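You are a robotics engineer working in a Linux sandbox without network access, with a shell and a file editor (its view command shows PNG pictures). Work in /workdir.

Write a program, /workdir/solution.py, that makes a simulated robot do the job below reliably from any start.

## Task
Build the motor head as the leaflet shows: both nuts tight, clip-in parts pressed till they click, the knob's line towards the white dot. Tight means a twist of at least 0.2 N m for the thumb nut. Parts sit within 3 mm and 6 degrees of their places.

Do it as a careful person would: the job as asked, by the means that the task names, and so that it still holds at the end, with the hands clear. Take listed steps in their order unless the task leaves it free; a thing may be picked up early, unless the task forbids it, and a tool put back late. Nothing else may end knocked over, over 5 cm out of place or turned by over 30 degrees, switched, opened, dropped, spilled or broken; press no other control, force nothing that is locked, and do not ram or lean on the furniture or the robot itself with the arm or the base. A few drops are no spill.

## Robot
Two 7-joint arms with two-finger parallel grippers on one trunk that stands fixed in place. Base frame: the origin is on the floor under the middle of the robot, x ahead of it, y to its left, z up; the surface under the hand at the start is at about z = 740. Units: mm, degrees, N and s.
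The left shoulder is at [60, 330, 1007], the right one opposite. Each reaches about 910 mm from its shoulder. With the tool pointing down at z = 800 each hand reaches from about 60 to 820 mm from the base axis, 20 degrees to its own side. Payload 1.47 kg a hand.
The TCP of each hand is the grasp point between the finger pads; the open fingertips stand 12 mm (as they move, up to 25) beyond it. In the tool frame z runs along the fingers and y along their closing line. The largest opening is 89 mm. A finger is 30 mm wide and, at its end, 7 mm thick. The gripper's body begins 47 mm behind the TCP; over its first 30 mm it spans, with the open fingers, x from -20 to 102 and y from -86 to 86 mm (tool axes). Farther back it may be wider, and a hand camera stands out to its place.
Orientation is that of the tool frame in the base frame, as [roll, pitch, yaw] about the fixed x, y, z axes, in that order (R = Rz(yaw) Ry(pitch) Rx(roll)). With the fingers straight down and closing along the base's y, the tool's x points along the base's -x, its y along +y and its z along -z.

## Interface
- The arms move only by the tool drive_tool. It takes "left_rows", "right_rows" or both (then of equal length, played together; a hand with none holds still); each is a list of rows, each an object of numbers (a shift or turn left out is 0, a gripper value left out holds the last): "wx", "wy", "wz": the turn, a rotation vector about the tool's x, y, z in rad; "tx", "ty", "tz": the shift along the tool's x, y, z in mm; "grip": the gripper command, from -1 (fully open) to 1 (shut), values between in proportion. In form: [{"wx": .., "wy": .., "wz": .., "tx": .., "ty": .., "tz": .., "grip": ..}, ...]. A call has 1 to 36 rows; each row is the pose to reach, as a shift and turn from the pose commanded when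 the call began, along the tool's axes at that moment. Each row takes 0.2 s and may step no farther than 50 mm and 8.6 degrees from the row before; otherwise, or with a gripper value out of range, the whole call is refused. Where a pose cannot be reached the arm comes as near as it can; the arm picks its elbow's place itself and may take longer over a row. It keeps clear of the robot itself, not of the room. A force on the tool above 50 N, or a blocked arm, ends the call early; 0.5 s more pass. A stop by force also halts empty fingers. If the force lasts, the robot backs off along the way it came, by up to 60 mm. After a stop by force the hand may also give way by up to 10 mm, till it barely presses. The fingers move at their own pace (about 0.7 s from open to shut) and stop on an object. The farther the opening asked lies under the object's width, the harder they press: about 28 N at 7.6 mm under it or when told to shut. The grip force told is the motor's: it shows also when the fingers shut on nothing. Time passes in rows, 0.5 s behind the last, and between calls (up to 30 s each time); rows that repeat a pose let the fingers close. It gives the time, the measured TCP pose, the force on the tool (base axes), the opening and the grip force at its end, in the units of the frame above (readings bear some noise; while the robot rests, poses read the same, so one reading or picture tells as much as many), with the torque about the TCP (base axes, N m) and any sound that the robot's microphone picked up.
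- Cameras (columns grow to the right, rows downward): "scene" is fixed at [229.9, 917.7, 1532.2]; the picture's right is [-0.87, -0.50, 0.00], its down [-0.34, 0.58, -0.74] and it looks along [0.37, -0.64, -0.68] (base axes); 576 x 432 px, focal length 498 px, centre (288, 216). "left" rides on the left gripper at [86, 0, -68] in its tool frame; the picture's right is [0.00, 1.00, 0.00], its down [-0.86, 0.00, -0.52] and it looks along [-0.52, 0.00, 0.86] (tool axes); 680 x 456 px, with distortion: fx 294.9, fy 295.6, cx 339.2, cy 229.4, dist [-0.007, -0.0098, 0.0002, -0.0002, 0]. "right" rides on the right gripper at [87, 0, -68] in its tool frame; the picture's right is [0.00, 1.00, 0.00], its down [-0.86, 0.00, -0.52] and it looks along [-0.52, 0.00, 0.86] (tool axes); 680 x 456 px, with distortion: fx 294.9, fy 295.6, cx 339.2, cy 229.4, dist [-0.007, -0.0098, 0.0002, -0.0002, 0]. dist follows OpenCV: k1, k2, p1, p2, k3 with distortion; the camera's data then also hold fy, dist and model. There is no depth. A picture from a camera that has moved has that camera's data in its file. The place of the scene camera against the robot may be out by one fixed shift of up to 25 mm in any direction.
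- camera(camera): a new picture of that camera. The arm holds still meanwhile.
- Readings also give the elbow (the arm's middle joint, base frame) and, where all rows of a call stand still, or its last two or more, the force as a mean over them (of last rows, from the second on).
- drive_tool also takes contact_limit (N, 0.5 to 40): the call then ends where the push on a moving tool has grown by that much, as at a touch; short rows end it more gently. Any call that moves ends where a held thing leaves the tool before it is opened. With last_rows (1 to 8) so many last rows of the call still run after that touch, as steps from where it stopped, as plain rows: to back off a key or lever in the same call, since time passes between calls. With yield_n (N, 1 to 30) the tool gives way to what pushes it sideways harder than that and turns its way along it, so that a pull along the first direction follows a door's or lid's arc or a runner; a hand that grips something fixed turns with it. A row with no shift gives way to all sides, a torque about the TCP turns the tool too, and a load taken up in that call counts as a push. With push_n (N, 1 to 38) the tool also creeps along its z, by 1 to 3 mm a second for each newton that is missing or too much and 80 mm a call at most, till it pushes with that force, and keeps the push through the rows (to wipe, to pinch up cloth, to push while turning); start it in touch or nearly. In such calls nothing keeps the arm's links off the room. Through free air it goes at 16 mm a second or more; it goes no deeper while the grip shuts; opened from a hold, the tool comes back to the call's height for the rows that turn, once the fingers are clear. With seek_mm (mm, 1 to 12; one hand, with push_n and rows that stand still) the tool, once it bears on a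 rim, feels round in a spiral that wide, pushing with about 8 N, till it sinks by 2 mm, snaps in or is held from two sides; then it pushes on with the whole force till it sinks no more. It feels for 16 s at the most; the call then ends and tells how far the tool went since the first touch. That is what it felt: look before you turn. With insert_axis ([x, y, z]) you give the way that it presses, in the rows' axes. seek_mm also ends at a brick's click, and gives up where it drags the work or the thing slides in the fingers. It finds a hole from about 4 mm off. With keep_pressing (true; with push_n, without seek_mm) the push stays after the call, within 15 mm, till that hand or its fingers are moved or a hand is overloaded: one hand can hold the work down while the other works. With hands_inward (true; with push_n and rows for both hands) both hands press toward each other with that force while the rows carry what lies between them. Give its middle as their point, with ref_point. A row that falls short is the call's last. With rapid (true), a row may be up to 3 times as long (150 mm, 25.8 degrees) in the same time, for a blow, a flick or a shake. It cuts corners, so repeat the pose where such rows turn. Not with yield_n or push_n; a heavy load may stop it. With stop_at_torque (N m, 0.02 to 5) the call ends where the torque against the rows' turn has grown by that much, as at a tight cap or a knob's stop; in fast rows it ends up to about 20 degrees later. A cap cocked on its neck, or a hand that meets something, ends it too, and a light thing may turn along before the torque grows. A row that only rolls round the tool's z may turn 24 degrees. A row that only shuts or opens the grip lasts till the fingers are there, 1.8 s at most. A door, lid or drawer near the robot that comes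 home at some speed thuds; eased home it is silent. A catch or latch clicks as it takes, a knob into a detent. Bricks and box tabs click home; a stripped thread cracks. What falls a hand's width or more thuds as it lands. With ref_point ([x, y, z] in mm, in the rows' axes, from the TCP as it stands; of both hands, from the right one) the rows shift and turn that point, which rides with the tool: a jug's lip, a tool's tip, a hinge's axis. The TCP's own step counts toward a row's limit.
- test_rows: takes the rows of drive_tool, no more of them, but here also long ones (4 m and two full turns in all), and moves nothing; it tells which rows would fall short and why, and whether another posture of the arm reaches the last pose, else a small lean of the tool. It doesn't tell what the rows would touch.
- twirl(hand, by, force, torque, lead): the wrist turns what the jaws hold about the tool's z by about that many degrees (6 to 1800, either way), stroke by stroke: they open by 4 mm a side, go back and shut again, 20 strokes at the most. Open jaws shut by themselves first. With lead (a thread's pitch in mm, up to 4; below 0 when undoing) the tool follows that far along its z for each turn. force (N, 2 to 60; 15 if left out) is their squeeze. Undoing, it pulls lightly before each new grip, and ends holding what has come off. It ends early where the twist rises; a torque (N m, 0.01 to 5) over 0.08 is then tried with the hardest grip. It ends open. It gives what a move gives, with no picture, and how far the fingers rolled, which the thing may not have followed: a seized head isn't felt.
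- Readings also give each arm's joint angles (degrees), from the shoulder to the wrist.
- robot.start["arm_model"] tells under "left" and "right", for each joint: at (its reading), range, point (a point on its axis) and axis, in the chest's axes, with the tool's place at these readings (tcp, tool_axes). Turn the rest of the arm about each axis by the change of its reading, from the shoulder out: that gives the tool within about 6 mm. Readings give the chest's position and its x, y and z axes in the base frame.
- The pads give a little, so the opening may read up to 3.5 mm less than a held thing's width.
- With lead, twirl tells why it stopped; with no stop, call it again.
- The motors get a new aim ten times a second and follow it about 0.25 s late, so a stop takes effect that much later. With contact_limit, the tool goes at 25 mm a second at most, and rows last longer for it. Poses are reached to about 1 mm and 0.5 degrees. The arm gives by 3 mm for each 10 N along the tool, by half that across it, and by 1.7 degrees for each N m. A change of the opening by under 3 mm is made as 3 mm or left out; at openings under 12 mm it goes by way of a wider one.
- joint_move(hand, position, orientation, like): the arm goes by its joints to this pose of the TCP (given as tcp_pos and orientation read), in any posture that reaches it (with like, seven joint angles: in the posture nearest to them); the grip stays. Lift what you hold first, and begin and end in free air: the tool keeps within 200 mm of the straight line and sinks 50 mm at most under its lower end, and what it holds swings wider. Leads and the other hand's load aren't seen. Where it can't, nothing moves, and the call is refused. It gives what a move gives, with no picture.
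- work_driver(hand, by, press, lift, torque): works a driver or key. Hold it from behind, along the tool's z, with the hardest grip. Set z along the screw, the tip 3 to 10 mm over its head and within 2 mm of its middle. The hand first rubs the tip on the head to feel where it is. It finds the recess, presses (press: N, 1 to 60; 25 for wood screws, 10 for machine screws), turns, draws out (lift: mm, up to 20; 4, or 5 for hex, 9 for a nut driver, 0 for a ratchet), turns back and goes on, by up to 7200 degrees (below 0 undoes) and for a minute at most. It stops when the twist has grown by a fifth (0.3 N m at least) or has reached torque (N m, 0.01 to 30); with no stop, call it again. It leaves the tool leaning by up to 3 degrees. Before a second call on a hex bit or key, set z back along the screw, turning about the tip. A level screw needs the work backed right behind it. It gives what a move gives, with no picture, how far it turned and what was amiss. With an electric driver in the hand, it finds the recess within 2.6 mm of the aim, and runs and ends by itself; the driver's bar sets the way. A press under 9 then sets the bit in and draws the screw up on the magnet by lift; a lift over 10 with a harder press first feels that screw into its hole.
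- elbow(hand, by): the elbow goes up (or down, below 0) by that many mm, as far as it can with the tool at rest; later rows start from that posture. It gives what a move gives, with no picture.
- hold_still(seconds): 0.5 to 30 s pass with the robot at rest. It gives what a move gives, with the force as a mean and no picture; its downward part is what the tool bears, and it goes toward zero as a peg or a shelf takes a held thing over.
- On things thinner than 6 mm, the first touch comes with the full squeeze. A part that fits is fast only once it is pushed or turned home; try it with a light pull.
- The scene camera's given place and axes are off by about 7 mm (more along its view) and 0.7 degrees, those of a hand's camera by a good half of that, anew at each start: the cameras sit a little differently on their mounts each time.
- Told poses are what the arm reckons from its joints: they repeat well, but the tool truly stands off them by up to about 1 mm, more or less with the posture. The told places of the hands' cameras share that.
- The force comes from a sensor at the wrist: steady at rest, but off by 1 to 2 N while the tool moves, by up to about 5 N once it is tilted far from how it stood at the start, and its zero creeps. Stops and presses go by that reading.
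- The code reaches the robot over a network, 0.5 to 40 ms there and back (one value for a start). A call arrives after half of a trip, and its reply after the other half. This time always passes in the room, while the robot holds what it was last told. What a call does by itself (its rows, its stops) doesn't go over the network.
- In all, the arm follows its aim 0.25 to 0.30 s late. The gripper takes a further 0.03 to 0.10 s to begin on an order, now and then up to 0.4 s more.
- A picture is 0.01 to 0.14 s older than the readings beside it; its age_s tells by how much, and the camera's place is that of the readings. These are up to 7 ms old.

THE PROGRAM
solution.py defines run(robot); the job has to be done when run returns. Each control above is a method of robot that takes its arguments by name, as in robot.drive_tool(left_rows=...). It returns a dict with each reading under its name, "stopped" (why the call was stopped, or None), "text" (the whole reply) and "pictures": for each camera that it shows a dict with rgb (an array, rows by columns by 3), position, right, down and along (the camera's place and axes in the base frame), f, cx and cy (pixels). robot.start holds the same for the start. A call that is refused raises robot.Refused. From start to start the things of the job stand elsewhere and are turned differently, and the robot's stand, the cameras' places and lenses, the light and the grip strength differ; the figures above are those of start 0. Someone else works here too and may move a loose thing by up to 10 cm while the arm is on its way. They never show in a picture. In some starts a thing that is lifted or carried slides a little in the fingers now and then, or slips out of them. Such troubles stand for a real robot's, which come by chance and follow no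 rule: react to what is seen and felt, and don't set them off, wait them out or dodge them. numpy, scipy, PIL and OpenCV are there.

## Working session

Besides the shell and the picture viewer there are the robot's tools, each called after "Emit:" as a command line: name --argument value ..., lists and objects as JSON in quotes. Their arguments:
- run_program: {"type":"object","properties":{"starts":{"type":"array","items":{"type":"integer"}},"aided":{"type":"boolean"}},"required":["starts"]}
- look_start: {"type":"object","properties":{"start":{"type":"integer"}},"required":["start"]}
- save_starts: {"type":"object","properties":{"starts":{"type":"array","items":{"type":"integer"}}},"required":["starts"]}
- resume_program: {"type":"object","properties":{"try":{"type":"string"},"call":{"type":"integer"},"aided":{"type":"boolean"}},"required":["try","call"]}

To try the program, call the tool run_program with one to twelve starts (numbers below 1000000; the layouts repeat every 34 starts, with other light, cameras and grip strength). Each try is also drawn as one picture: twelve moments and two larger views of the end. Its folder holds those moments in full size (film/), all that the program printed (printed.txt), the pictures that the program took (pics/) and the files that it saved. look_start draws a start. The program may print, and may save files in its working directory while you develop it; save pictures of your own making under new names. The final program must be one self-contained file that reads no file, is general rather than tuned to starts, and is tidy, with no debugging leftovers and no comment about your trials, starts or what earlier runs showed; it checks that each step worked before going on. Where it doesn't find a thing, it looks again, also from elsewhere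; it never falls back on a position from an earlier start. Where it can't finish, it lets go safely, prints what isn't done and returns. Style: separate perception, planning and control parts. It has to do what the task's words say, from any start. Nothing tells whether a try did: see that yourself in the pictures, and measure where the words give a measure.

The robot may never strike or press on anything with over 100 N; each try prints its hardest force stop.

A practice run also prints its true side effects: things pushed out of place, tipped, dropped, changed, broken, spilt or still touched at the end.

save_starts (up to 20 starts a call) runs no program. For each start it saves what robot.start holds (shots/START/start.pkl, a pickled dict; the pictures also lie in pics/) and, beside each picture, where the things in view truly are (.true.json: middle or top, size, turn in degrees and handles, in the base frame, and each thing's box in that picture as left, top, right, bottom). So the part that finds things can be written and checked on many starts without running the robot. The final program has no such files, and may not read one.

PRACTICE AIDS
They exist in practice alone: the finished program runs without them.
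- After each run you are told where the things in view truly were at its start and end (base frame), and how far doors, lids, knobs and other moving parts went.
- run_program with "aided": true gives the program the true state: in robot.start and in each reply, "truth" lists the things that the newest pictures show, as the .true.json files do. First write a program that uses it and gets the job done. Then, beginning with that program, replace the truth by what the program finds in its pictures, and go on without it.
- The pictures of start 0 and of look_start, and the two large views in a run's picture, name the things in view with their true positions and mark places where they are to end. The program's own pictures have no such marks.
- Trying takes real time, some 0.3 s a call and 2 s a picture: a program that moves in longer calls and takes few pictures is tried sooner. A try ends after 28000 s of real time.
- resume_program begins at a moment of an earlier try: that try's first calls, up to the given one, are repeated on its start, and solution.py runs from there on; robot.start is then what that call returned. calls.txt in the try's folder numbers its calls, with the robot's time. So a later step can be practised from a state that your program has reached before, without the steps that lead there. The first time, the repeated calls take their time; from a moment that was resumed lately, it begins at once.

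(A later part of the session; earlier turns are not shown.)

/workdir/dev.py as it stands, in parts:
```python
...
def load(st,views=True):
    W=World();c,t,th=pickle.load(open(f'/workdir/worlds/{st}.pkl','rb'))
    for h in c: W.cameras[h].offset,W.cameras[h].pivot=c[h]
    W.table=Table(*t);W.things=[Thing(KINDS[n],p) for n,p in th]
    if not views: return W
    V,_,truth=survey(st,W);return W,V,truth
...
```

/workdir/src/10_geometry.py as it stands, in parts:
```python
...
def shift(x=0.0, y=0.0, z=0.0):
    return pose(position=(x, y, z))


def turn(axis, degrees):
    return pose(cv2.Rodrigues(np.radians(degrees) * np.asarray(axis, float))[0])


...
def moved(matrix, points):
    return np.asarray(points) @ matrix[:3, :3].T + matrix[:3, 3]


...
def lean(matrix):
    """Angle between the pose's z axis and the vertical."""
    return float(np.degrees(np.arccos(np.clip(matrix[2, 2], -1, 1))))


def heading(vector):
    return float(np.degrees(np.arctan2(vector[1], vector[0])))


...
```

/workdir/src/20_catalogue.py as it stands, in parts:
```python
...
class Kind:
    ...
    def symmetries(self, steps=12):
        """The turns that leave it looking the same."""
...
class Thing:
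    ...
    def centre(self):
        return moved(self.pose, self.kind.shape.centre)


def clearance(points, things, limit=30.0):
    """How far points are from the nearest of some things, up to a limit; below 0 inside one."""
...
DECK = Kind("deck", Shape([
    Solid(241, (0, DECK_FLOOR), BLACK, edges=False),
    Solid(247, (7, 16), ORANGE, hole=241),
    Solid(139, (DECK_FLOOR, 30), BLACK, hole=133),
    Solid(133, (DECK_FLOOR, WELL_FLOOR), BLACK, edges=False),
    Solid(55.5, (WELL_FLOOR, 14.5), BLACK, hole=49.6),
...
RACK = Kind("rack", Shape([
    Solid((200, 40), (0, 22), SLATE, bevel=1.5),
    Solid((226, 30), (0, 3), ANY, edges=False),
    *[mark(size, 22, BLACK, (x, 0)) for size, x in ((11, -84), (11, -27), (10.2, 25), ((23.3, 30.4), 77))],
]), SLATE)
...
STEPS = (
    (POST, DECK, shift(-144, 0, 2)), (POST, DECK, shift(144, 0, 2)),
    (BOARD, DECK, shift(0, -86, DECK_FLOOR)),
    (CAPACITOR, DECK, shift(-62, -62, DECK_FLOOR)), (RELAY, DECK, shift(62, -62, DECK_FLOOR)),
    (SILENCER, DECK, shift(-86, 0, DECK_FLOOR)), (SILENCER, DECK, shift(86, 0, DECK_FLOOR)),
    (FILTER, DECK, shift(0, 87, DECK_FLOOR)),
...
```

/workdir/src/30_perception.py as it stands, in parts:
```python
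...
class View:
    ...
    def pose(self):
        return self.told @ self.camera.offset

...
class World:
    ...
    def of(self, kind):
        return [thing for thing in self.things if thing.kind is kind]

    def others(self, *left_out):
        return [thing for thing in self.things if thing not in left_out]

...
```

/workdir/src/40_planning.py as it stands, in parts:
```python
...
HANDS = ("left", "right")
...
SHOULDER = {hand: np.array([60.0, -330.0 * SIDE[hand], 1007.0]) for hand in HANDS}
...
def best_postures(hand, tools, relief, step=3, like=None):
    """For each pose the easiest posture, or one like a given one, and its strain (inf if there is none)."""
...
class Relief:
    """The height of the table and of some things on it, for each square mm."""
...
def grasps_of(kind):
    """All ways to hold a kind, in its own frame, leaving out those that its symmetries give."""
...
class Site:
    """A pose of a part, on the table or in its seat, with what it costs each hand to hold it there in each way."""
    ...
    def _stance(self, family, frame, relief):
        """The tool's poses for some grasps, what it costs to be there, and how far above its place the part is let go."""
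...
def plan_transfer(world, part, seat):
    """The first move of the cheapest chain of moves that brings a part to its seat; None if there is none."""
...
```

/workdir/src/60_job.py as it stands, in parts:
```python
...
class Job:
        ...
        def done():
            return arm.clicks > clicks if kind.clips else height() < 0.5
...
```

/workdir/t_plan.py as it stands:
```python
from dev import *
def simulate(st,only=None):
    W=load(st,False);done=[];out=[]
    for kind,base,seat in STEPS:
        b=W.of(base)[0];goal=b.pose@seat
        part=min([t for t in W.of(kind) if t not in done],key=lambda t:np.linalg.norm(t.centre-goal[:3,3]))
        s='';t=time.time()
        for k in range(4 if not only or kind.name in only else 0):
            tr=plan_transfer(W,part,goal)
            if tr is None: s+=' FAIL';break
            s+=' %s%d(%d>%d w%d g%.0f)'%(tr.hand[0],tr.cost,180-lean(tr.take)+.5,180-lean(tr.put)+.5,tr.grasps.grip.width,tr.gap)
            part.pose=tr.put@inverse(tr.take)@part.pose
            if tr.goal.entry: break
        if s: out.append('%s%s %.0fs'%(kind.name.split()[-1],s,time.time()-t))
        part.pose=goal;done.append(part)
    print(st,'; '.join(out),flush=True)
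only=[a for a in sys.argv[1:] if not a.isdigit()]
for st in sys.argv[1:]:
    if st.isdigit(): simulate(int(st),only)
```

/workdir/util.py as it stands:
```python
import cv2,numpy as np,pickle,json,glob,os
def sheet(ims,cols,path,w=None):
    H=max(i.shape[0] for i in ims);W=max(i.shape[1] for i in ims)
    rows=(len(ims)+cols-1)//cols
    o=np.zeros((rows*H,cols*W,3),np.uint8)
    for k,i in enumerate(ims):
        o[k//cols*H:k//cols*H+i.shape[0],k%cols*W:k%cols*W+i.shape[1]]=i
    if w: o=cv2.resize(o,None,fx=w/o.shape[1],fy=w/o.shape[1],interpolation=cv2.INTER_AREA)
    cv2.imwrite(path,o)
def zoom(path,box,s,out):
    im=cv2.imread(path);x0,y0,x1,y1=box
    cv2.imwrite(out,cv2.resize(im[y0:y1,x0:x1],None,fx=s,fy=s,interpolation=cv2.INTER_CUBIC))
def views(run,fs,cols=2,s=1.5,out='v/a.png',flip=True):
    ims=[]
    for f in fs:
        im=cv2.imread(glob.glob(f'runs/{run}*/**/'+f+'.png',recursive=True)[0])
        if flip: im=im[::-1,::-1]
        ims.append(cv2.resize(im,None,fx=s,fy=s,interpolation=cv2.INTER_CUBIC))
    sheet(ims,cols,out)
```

```bash
cd /workdir && (./py t_plan.py $(seq 38 52) > /tmp/p1.txt 2>&1 & ./py t_plan.py $(seq 53 67) > /tmp/p2.txt 2>&1; wait); cat /tmp/p1.txt /tmp/p2.txt | ./py -c "
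import sys,re
for l in sys.stdin:
    st,r=l.split(' ',1)
    bad=[x.strip() for x in r.split(';') if 'FAIL' in x or max([0]+[int(c) for c in re.findall(r'[lr](\d+)\(',x)])>26 or x.count('(')>2]
    print(st,'; '.join(bad))"
```

```text
38 lens l32(0>90 w14 g3) 2s
39 
40 post FAIL 1s; capacitor FAIL 0s
41 post FAIL 1s; lens l28(0>90 w14 g3) 2s
42 
43 post FAIL 1s
44 post FAIL 1s; post FAIL 1s; lens l28(0>90 w14 g3) 2s; rocker FAIL 0s
45 board FAIL 0s; rocker FAIL 0s
46 board r15(15>15 w68 g0) l20(30>60 w68 g0) l0(0>0 w68 g0) 5s; rocker FAIL 0s
47 post FAIL 1s; post FAIL 1s; board FAIL 0s; relay r27(30>60 w22 g3) 1s; rocker FAIL 0s
48 nut FAIL 3s
49 lens FAIL 1s; rocker FAIL 0s
50 board r15(15>15 w68 g0) l14(30>60 w68 g0) l0(0>0 w68 g0) 5s
51 lens FAIL 1s; handle r33(60>30 w20 g0) 1s
52 relay l8(30>30 w30 g0) l10(30>60 w22 g0) l4(15>15 w22 g0) 7s
53 post FAIL 1s
54 post FAIL 1s; lens FAIL 1s
55 filter FAIL 6s; nut FAIL 4s; nut FAIL 3s; rocker FAIL 0s
56 board FAIL 0s; nut FAIL 3s
57 post FAIL 1s; filter FAIL 0s
58 lens FAIL 1s
59 rocker FAIL 0s
60 post FAIL 1s; rocker FAIL 0s
61 nut FAIL 4s; lens r28(0>90 w14 g6) 2s
62 filter FAIL 6s; nut FAIL 3s; nut FAIL 4s; lens FAIL 1s
63 post FAIL 1s; lens r27(0>90 w14 g3) 2s
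64 board FAIL 0s; capacitor l27(15>75 w22 g0) 2s
65 post FAIL 1s; lens FAIL 1s; rocker FAIL 0s
66 board FAIL 0s; nut FAIL 4s
67 post FAIL 1s
```

```bash
cd /workdir && cat > t_why.py <<'E'
from dev import *
def cases():
    for a in sys.argv[1:]:
        st,name=a.split(':');W=load(int(st),False);done=[]
        for kind,base,seat in STEPS:
            b=W.of(base)[0];goal=b.pose@seat
            parts=[t for t in W.of(kind) if t not in done]
            part=min(parts,key=lambda t:np.linalg.norm(t.centre-goal[:3,3]))
            if name in kind.name: yield st,W,part,goal
            part.pose=goal;done.append(part)
ims=[]
for st,W,part,goal in cases():
    rel=Relief(W.others(part));s=Site(part.kind,part.pose,rel);g=Site(part.kind,goal,rel,part.kind.entry)
    if np.isfinite(s.costs).any() and np.isfinite(g.costs).any() and plan_transfer(W,part,goal): continue
    free=sum(s._stance(f,fr,rel) is not None for f in grasps_of(part.kind) for fr in part.pose@np.array(part.kind.symmetries(24)))
    gfree=sum(g._stance(f,fr,rel) is not None for f in grasps_of(part.kind) for fr in goal@np.array(part.kind.symmetries(24)))
    pts=moved(part.pose,part.kind.shape.points[::5])
    near=sorted((clearance(pts,[t],60).min(),t.kind.name.split()[-1]) for t in W.others(part))[:3]
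    print(st,part.kind.name,part.centre.round(),'lean%.0f'%lean(part.pose),'start',free,np.isfinite(s.costs).sum(1),'goal',gfree,np.isfinite(g.costs).sum(1),' '.join('%s %.0f'%(n,d) for d,n in near if d<60))
    c=(part.centre[:2]-Relief.CORNER).astype(int);h=Relief(W.things).heights
    im=cv2.applyColorMap(np.clip(np.sqrt(h[c[0]-120:c[0]+120,c[1]-120:c[1]+120]-740)*19,0,255).astype(np.uint8),cv2.COLORMAP_TURBO)[::-1,::-1].copy()
    cv2.putText(im,'%s %s'%(st,part.kind.name),(3,14),0,.5,(255,255,255));ims.append(cv2.copyMakeBorder(im,1,1,1,1,0,value=(255,255,255)))
if ims: sheet(ims,7,'v/a.png')
E
./py t_why.py 34:post 37:post 40:post 41:post 43:post 44:post 47:post 53:post 54:post 57:post 60:post 63:post 65:post 67:post 40:capa 44:rocker 45:board 45:rocker 46:rocker 47:board 47:rocker 48:nut 49:lens 49:rocker 51:lens 54:lens 55:filter 55:nut 55:rocker 56:board 56:nut 57:filter 58:lens 59:rocker 60:rocker 61:nut 62:lens 64:board 65:lens 65:rocker 66:board 35:lens
```

```text
34 cord post [395. 159. 749.] lean80 start 0 [0 0] goal 125 [894 894] rack 5
37 cord post [394. 232. 749.] lean80 start 0 [0 0] goal 136 [901 901] rack 4 relay 58
40 cord post [395. 244. 749.] lean80 start 0 [0 0] goal 127 [937   0] rack 6 nut 25
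41 cord post [469. 306. 749.] lean80 start 0 [0 0] goal 139 [937   0] rack 1 deck 25 post 38
43 cord post [388. 215. 749.] lean80 start 0 [0 0] goal 147 [937   0] rack 5
44 cord post [394. 354. 749.] lean80 start 0 [0 0] goal 132 [937   0] rack 1 lens 50 post 50
44 cord post [394. 256. 749.] lean80 start 0 [0 0] goal 139 [915 834] rack 7 rocker 23
47 cord post [423. 387. 749.] lean80 start 0 [0 0] goal 47 [835   0] nut 0 rack 34 pad 57
47 cord post [383. 243. 749.] lean80 start 0 [0 0] goal 119 [937 937] rack 6
53 cord post [397. 252. 749.] lean80 start 0 [0 0] goal 143 [937 333] rack 1 nut 51
54 cord post [462. 207. 749.] lean80 start 0 [0 0] goal 50 [912 125] rack 0 deck 14 nut 43
57 cord post [461. 354. 749.] lean80 start 0 [0 0] goal 130 [875 794] rack 1 deck 43 nut 54
60 cord post [388. 353. 749.] lean80 start 0 [0 0] goal 140 [857 851] rack 5
63 cord post [378. 179. 750.] lean112 start 0 [0 0] goal 137 [934 934] rack 10 rocker 22
65 cord post [409. 401. 749.] lean80 start 0 [0 0] goal 147 [937   0] rack 4 nut 47 nut 47
67 cord post [390.  98. 749.] lean80 start 0 [0 0] goal 134 [885 885] rack 6
40 capacitor [ 502. -117.  751.] lean90 start 0 [0 0] goal 152 [187  41] filter 31 silencer 31 handle 43
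44 rocker [430. 202. 758.] lean0 start 0 [0 0] goal 31 [239  37] rack -10
45 speed board [ 579. -119.  748.] lean90 start 0 [0 0] goal 14 [412 340] relay 12 motor 19 deck 51
45 rocker [431.  53. 758.] lean0 start 0 [0 0] goal 31 [248 187] rack -10 deck 49 cover 54
46 rocker [430. 103. 758.] lean0 start 0 [0 0] goal 31 [249 115] rack -10 deck 49 cover 54
47 speed board [ 533. -170.  748.] lean90 start 0 [0 0] goal 14 [412 192] silencer 22 filter 25 handle 46
47 rocker [430. 153. 758.] lean0 start 0 [0 0] goal 31 [248  55] rack -10
48 thumb nut [437. -73. 749.] lean0 start 40 [245 245] goal 24 [0 0] handle 38
49 pilot lens [494. -58. 747.] lean90 start 0 [0 0] goal 188 [256 214] handle 5
49 rocker [430. 103. 758.] lean0 start 0 [0 0] goal 31 [246 113] rack -10 deck 53 cover 57
51 pilot lens [514. 209. 747.] lean90 start 0 [0 0] goal 188 [256 136] rack 2 deck 12 cover 18
54 pilot lens [470. -27. 747.] lean90 start 0 [0 0] goal 188 [256 214] handle 29 rocker 34
55 exhaust filter [ 693. -248.  770.] lean0 start 25 [  0 611] goal 8 [0 0] motor 30
55 thumb nut [574. 372. 749.] lean0 start 152 [248  52] goal 24 [0 0] knob 58
55 thumb nut [479. -51. 749.] lean0 start 63 [233 233] goal 24 [0 0] handle 21 lens 49 rack 54
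55 rocker [481.  53. 758.] lean0 start 0 [0 0] goal 31 [247 114] rack -10
56 speed board [ 810. -383.  748.] lean90 start 14 [0 0] goal 14 [413 340] mount 32 gasket 37
56 thumb nut [ 384. -161.  749.] lean0 start 61 [248 248] goal 24 [0 0] handle 38 rocker 57
57 exhaust filter [890. -94. 770.] lean0 start 10 [0 0] goal 11 [19  0] foot 49
58 pilot lens [ 509. -176.  747.] lean90 start 0 [0 0] goal 188 [256 214] handle 37
59 rocker [431. 103. 758.] lean0 start 0 [0 0] goal 31 [248 114] rack -10 deck 49 cover 54
60 rocker [431. 202. 758.] lean0 start 0 [0 0] goal 31 [243  12] rack -10
61 thumb nut [555. -73. 749.] lean0 start 129 [246 248] goal 24 [0 0] 
62 pilot lens [454. 353. 747.] lean90 start 0 [0 0] goal 188 [256 136] rack 8 knob 53
64 speed board [ 537. -120.  748.] lean90 start 0 [0 0] goal 14 [420 292] mount 22 silencer 31 handle 37
65 pilot lens [755. 239. 747.] lean90 start 0 [0 0] goal 188 [256 136] deck 18 cover 24 filter 41
65 rocker [430. 203. 758.] lean0 start 0 [0 0] goal 31 [239  46] rack -10 deck 49 cover 54
66 speed board [ 532. -118.  748.] lean90 start 0 [0 0] goal 14 [402 286] relay 31 handle 39 silencer 54
35 pilot lens [ 527. -135.  747.] lean90 start 4 [4 7] goal 177 [177  83] rocker 42 handle 54
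```

View /workdir/v/a.png

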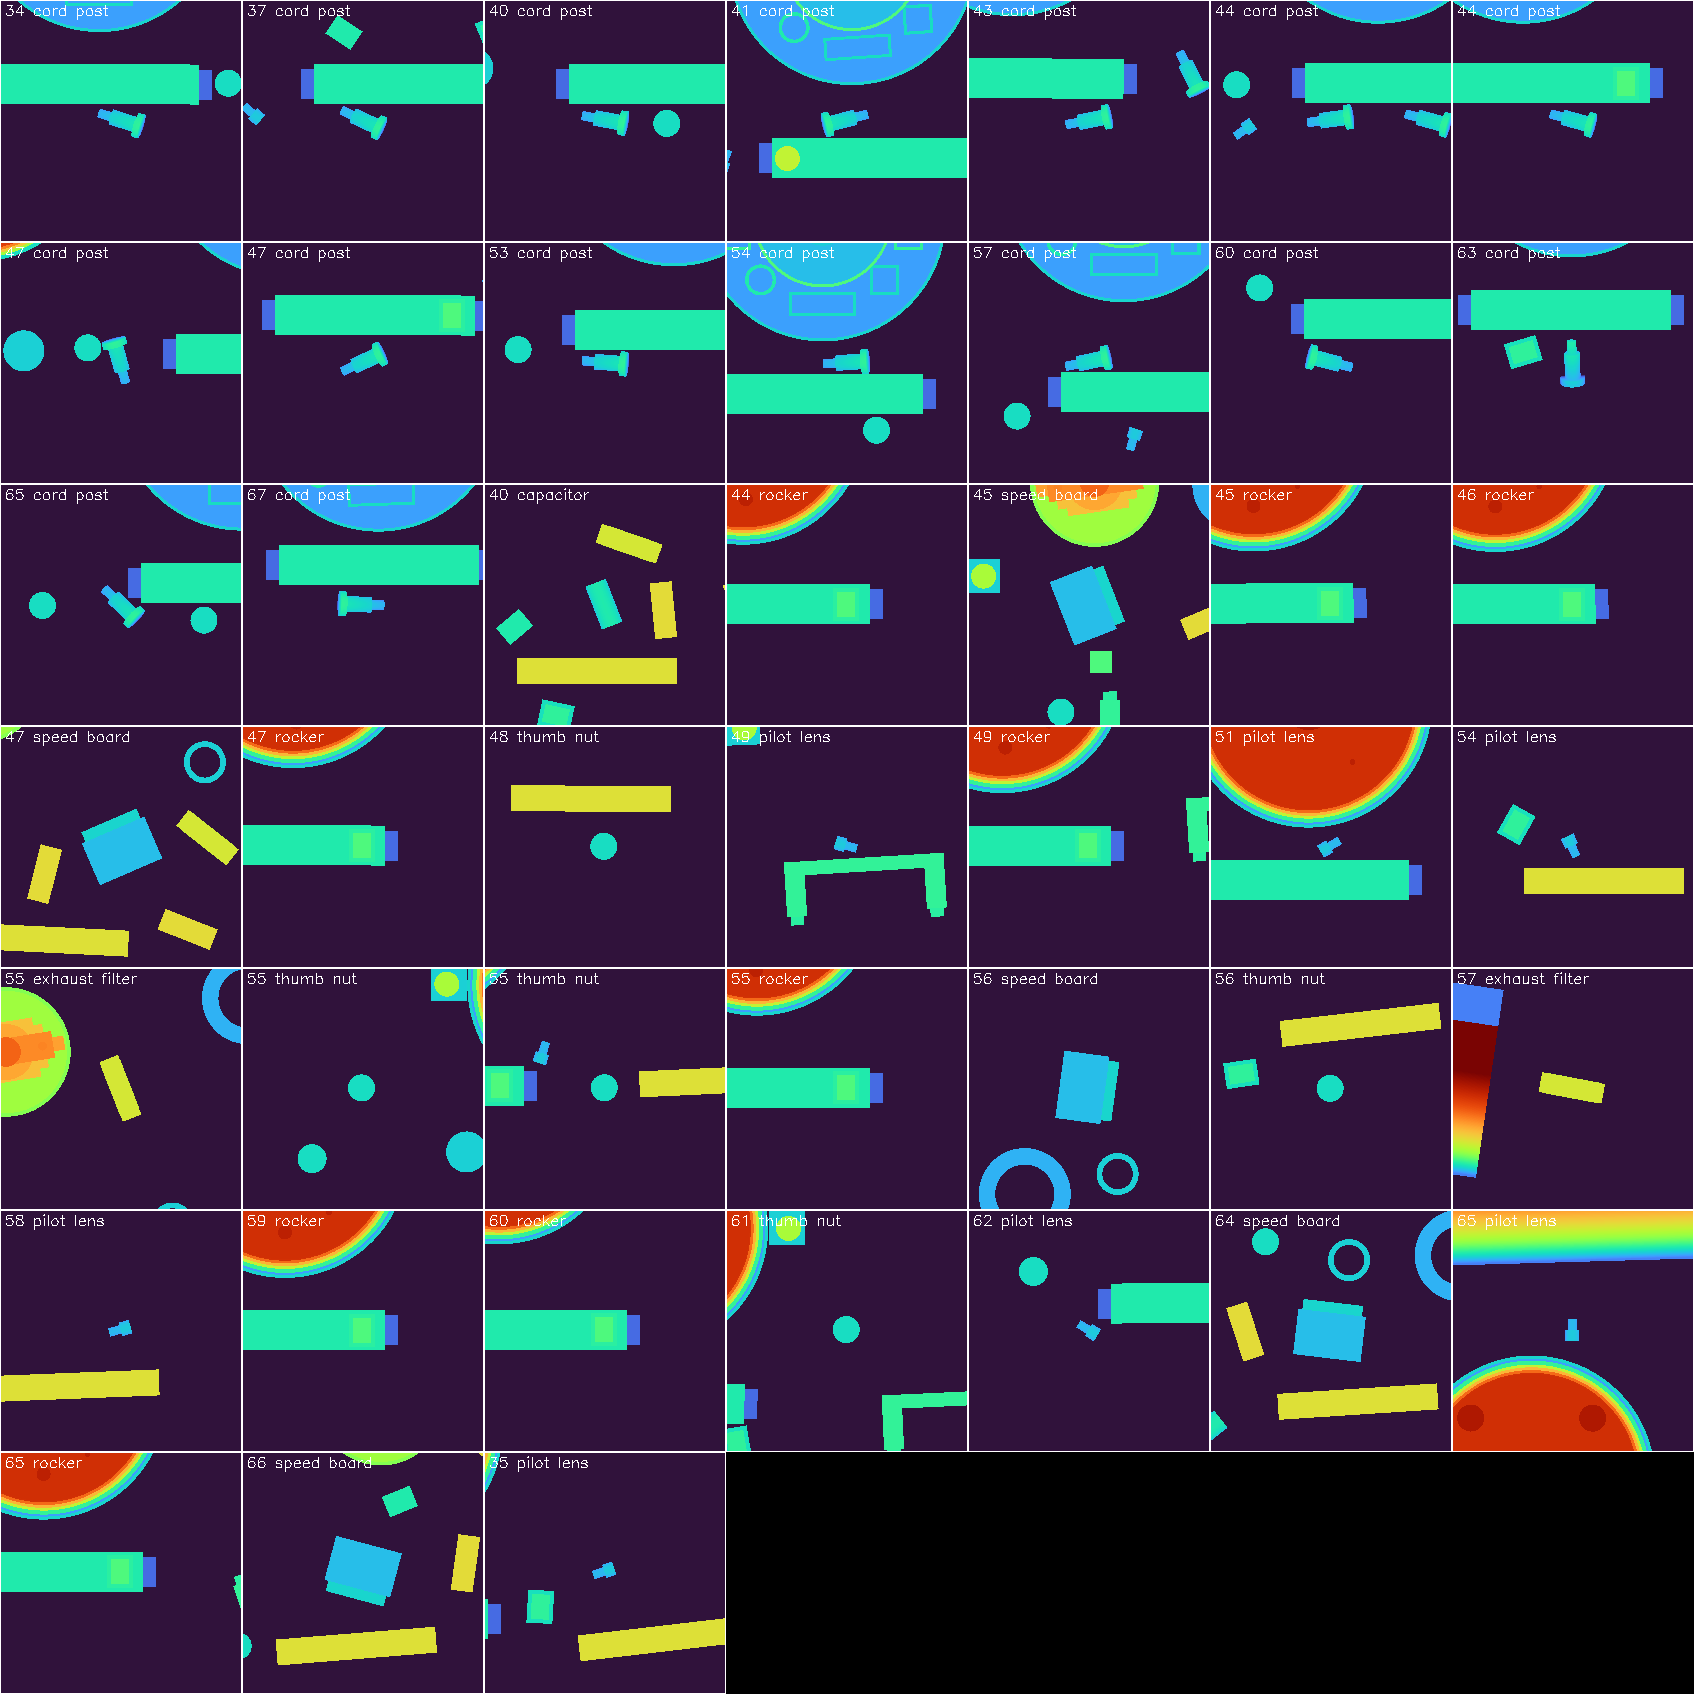

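```bash
cd /workdir && cat > /tmp/t.py <<'E'
from dev import *
for st in range(34,68):
    W=load(st,False);d=W.of(DECK)[0];r=W.of(RACK)[0]
    def reach(T):
        pts=moved(T,[(61,61,0),(-61,61,0),(0,87,0)])
        return np.min([np.linalg.norm((pts-SHOULDER[h])[:,:2],axis=1) for h in HANDS],0)
    x=reach(d.pose)
    if x.max()>660: print(st,d.pose[:2,3].round(),'yaw %.0f'%heading(d.pose[:3,0]),'rack',r.pose[:2,3].round(),x.round(), 'table',W.table.low)
rel=Relief([])
for z in (815,885,910,935,960,990):
    out=[]
    for R in range(640,740,4):
        tools=np.array([shift(60+R,330,z)@turn(Z,a)@turn(X,180) for a in range(0,360,15)])
        s=best_postures('left',tools,rel)[1]
        if np.isfinite(s).any(): out.append((R,round(s.min())))
    print(z,out[-1],out[-4],out[-7:-6])
E
./py /tmp/t.py
```

```text
36 [656. 229.] yaw -90 rack [480. 230.] [676. 658. 690.] table [ 425. -443.]
40 [638. 222.] yaw -91 rack [430. 180.] [660. 643. 674.] table [ 377. -495.]
45 [607. 130.] yaw -90 rack [431. 130.] [661. 623. 664.] table [ 377. -543.]
47 [631. 222.] yaw -88 rack [430. 230.] [656. 631. 666.] table [ 373. -447.]
48 [667. 240.] yaw -91 rack [480. 230.] [684. 670. 700.] table [ 425. -443.]
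50 [627. 184.] yaw -93 rack [430. 179.] [659. 638. 671.] table [ 373. -491.]
51 [656. 231.] yaw -90 rack [480. 231.] [677. 659. 691.] table [ 425. -443.]
52 [655. 280.] yaw -90 rack [479. 280.] [665. 656. 684.] table [ 425. -395.]
55 [676. 143.] yaw -90 rack [481. 130.] [721. 690. 728.] table [ 425. -547.]
56 [612.  95.] yaw -90 rack [430.  80.] [681. 637. 681.] table [ 373. -591.]
57 [644. 318.] yaw -90 rack [430. 280.] [649. 647. 671.] table [ 373. -395.]
60 [640. 307.] yaw -90 rack [431. 279.] [646. 642. 667.] table [ 377. -395.]
61 [656. 129.] yaw -90 rack [480. 129.] [707. 672. 712.] table [ 425. -547.]
62 [697. 251.] yaw -89 rack [480. 229.] [713. 697. 728.] table [ 425. -443.]
64 [633. 168.] yaw -90 rack [480. 180.] [672. 642. 679.] table [ 425. -491.]
66 [672. 136.] yaw -80 rack [480. 180.] [725. 673. 720.] table [ 425. -499.]
67 [586.  81.] yaw -88 rack [430.  80.] [665. 614. 661.] table [ 373. -595.]
815 (716, 6) (704, 2) [(692, 0)]
885 (708, 7) (696, 2) [(684, 0)]
910 (700, 5) (688, 2) [(676, 0)]
935 (696, 7) (684, 2) [(672, 0)]
960 (688, 7) (676, 2) [(664, 0)]
990 (676, 6) (664, 2) [(652, 0)]
```

```bash
cd /workdir && ls && wc -l src/*.py devtail.py
```

```text
base.py
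build.py
cal.pkl
dev.py
devtail.py
ed.py
exp1.py
exp2.py
exp3.py
exp4.py
exph.py
fit12.pkl
kin.py
meas.py
mfit.py
pics
py
runs
shots
show.sh
solution.py
src
start0
sweep.py
t_plan.py
t_survey.py
t_why.py
util.py
v
worlds
   275 src/10_geometry.py
   282 src/20_catalogue.py
   596 src/30_perception.py
   469 src/40_planning.py
   195 src/50_control.py
   274 src/60_job.py
    86 devtail.py
  2177 total
```

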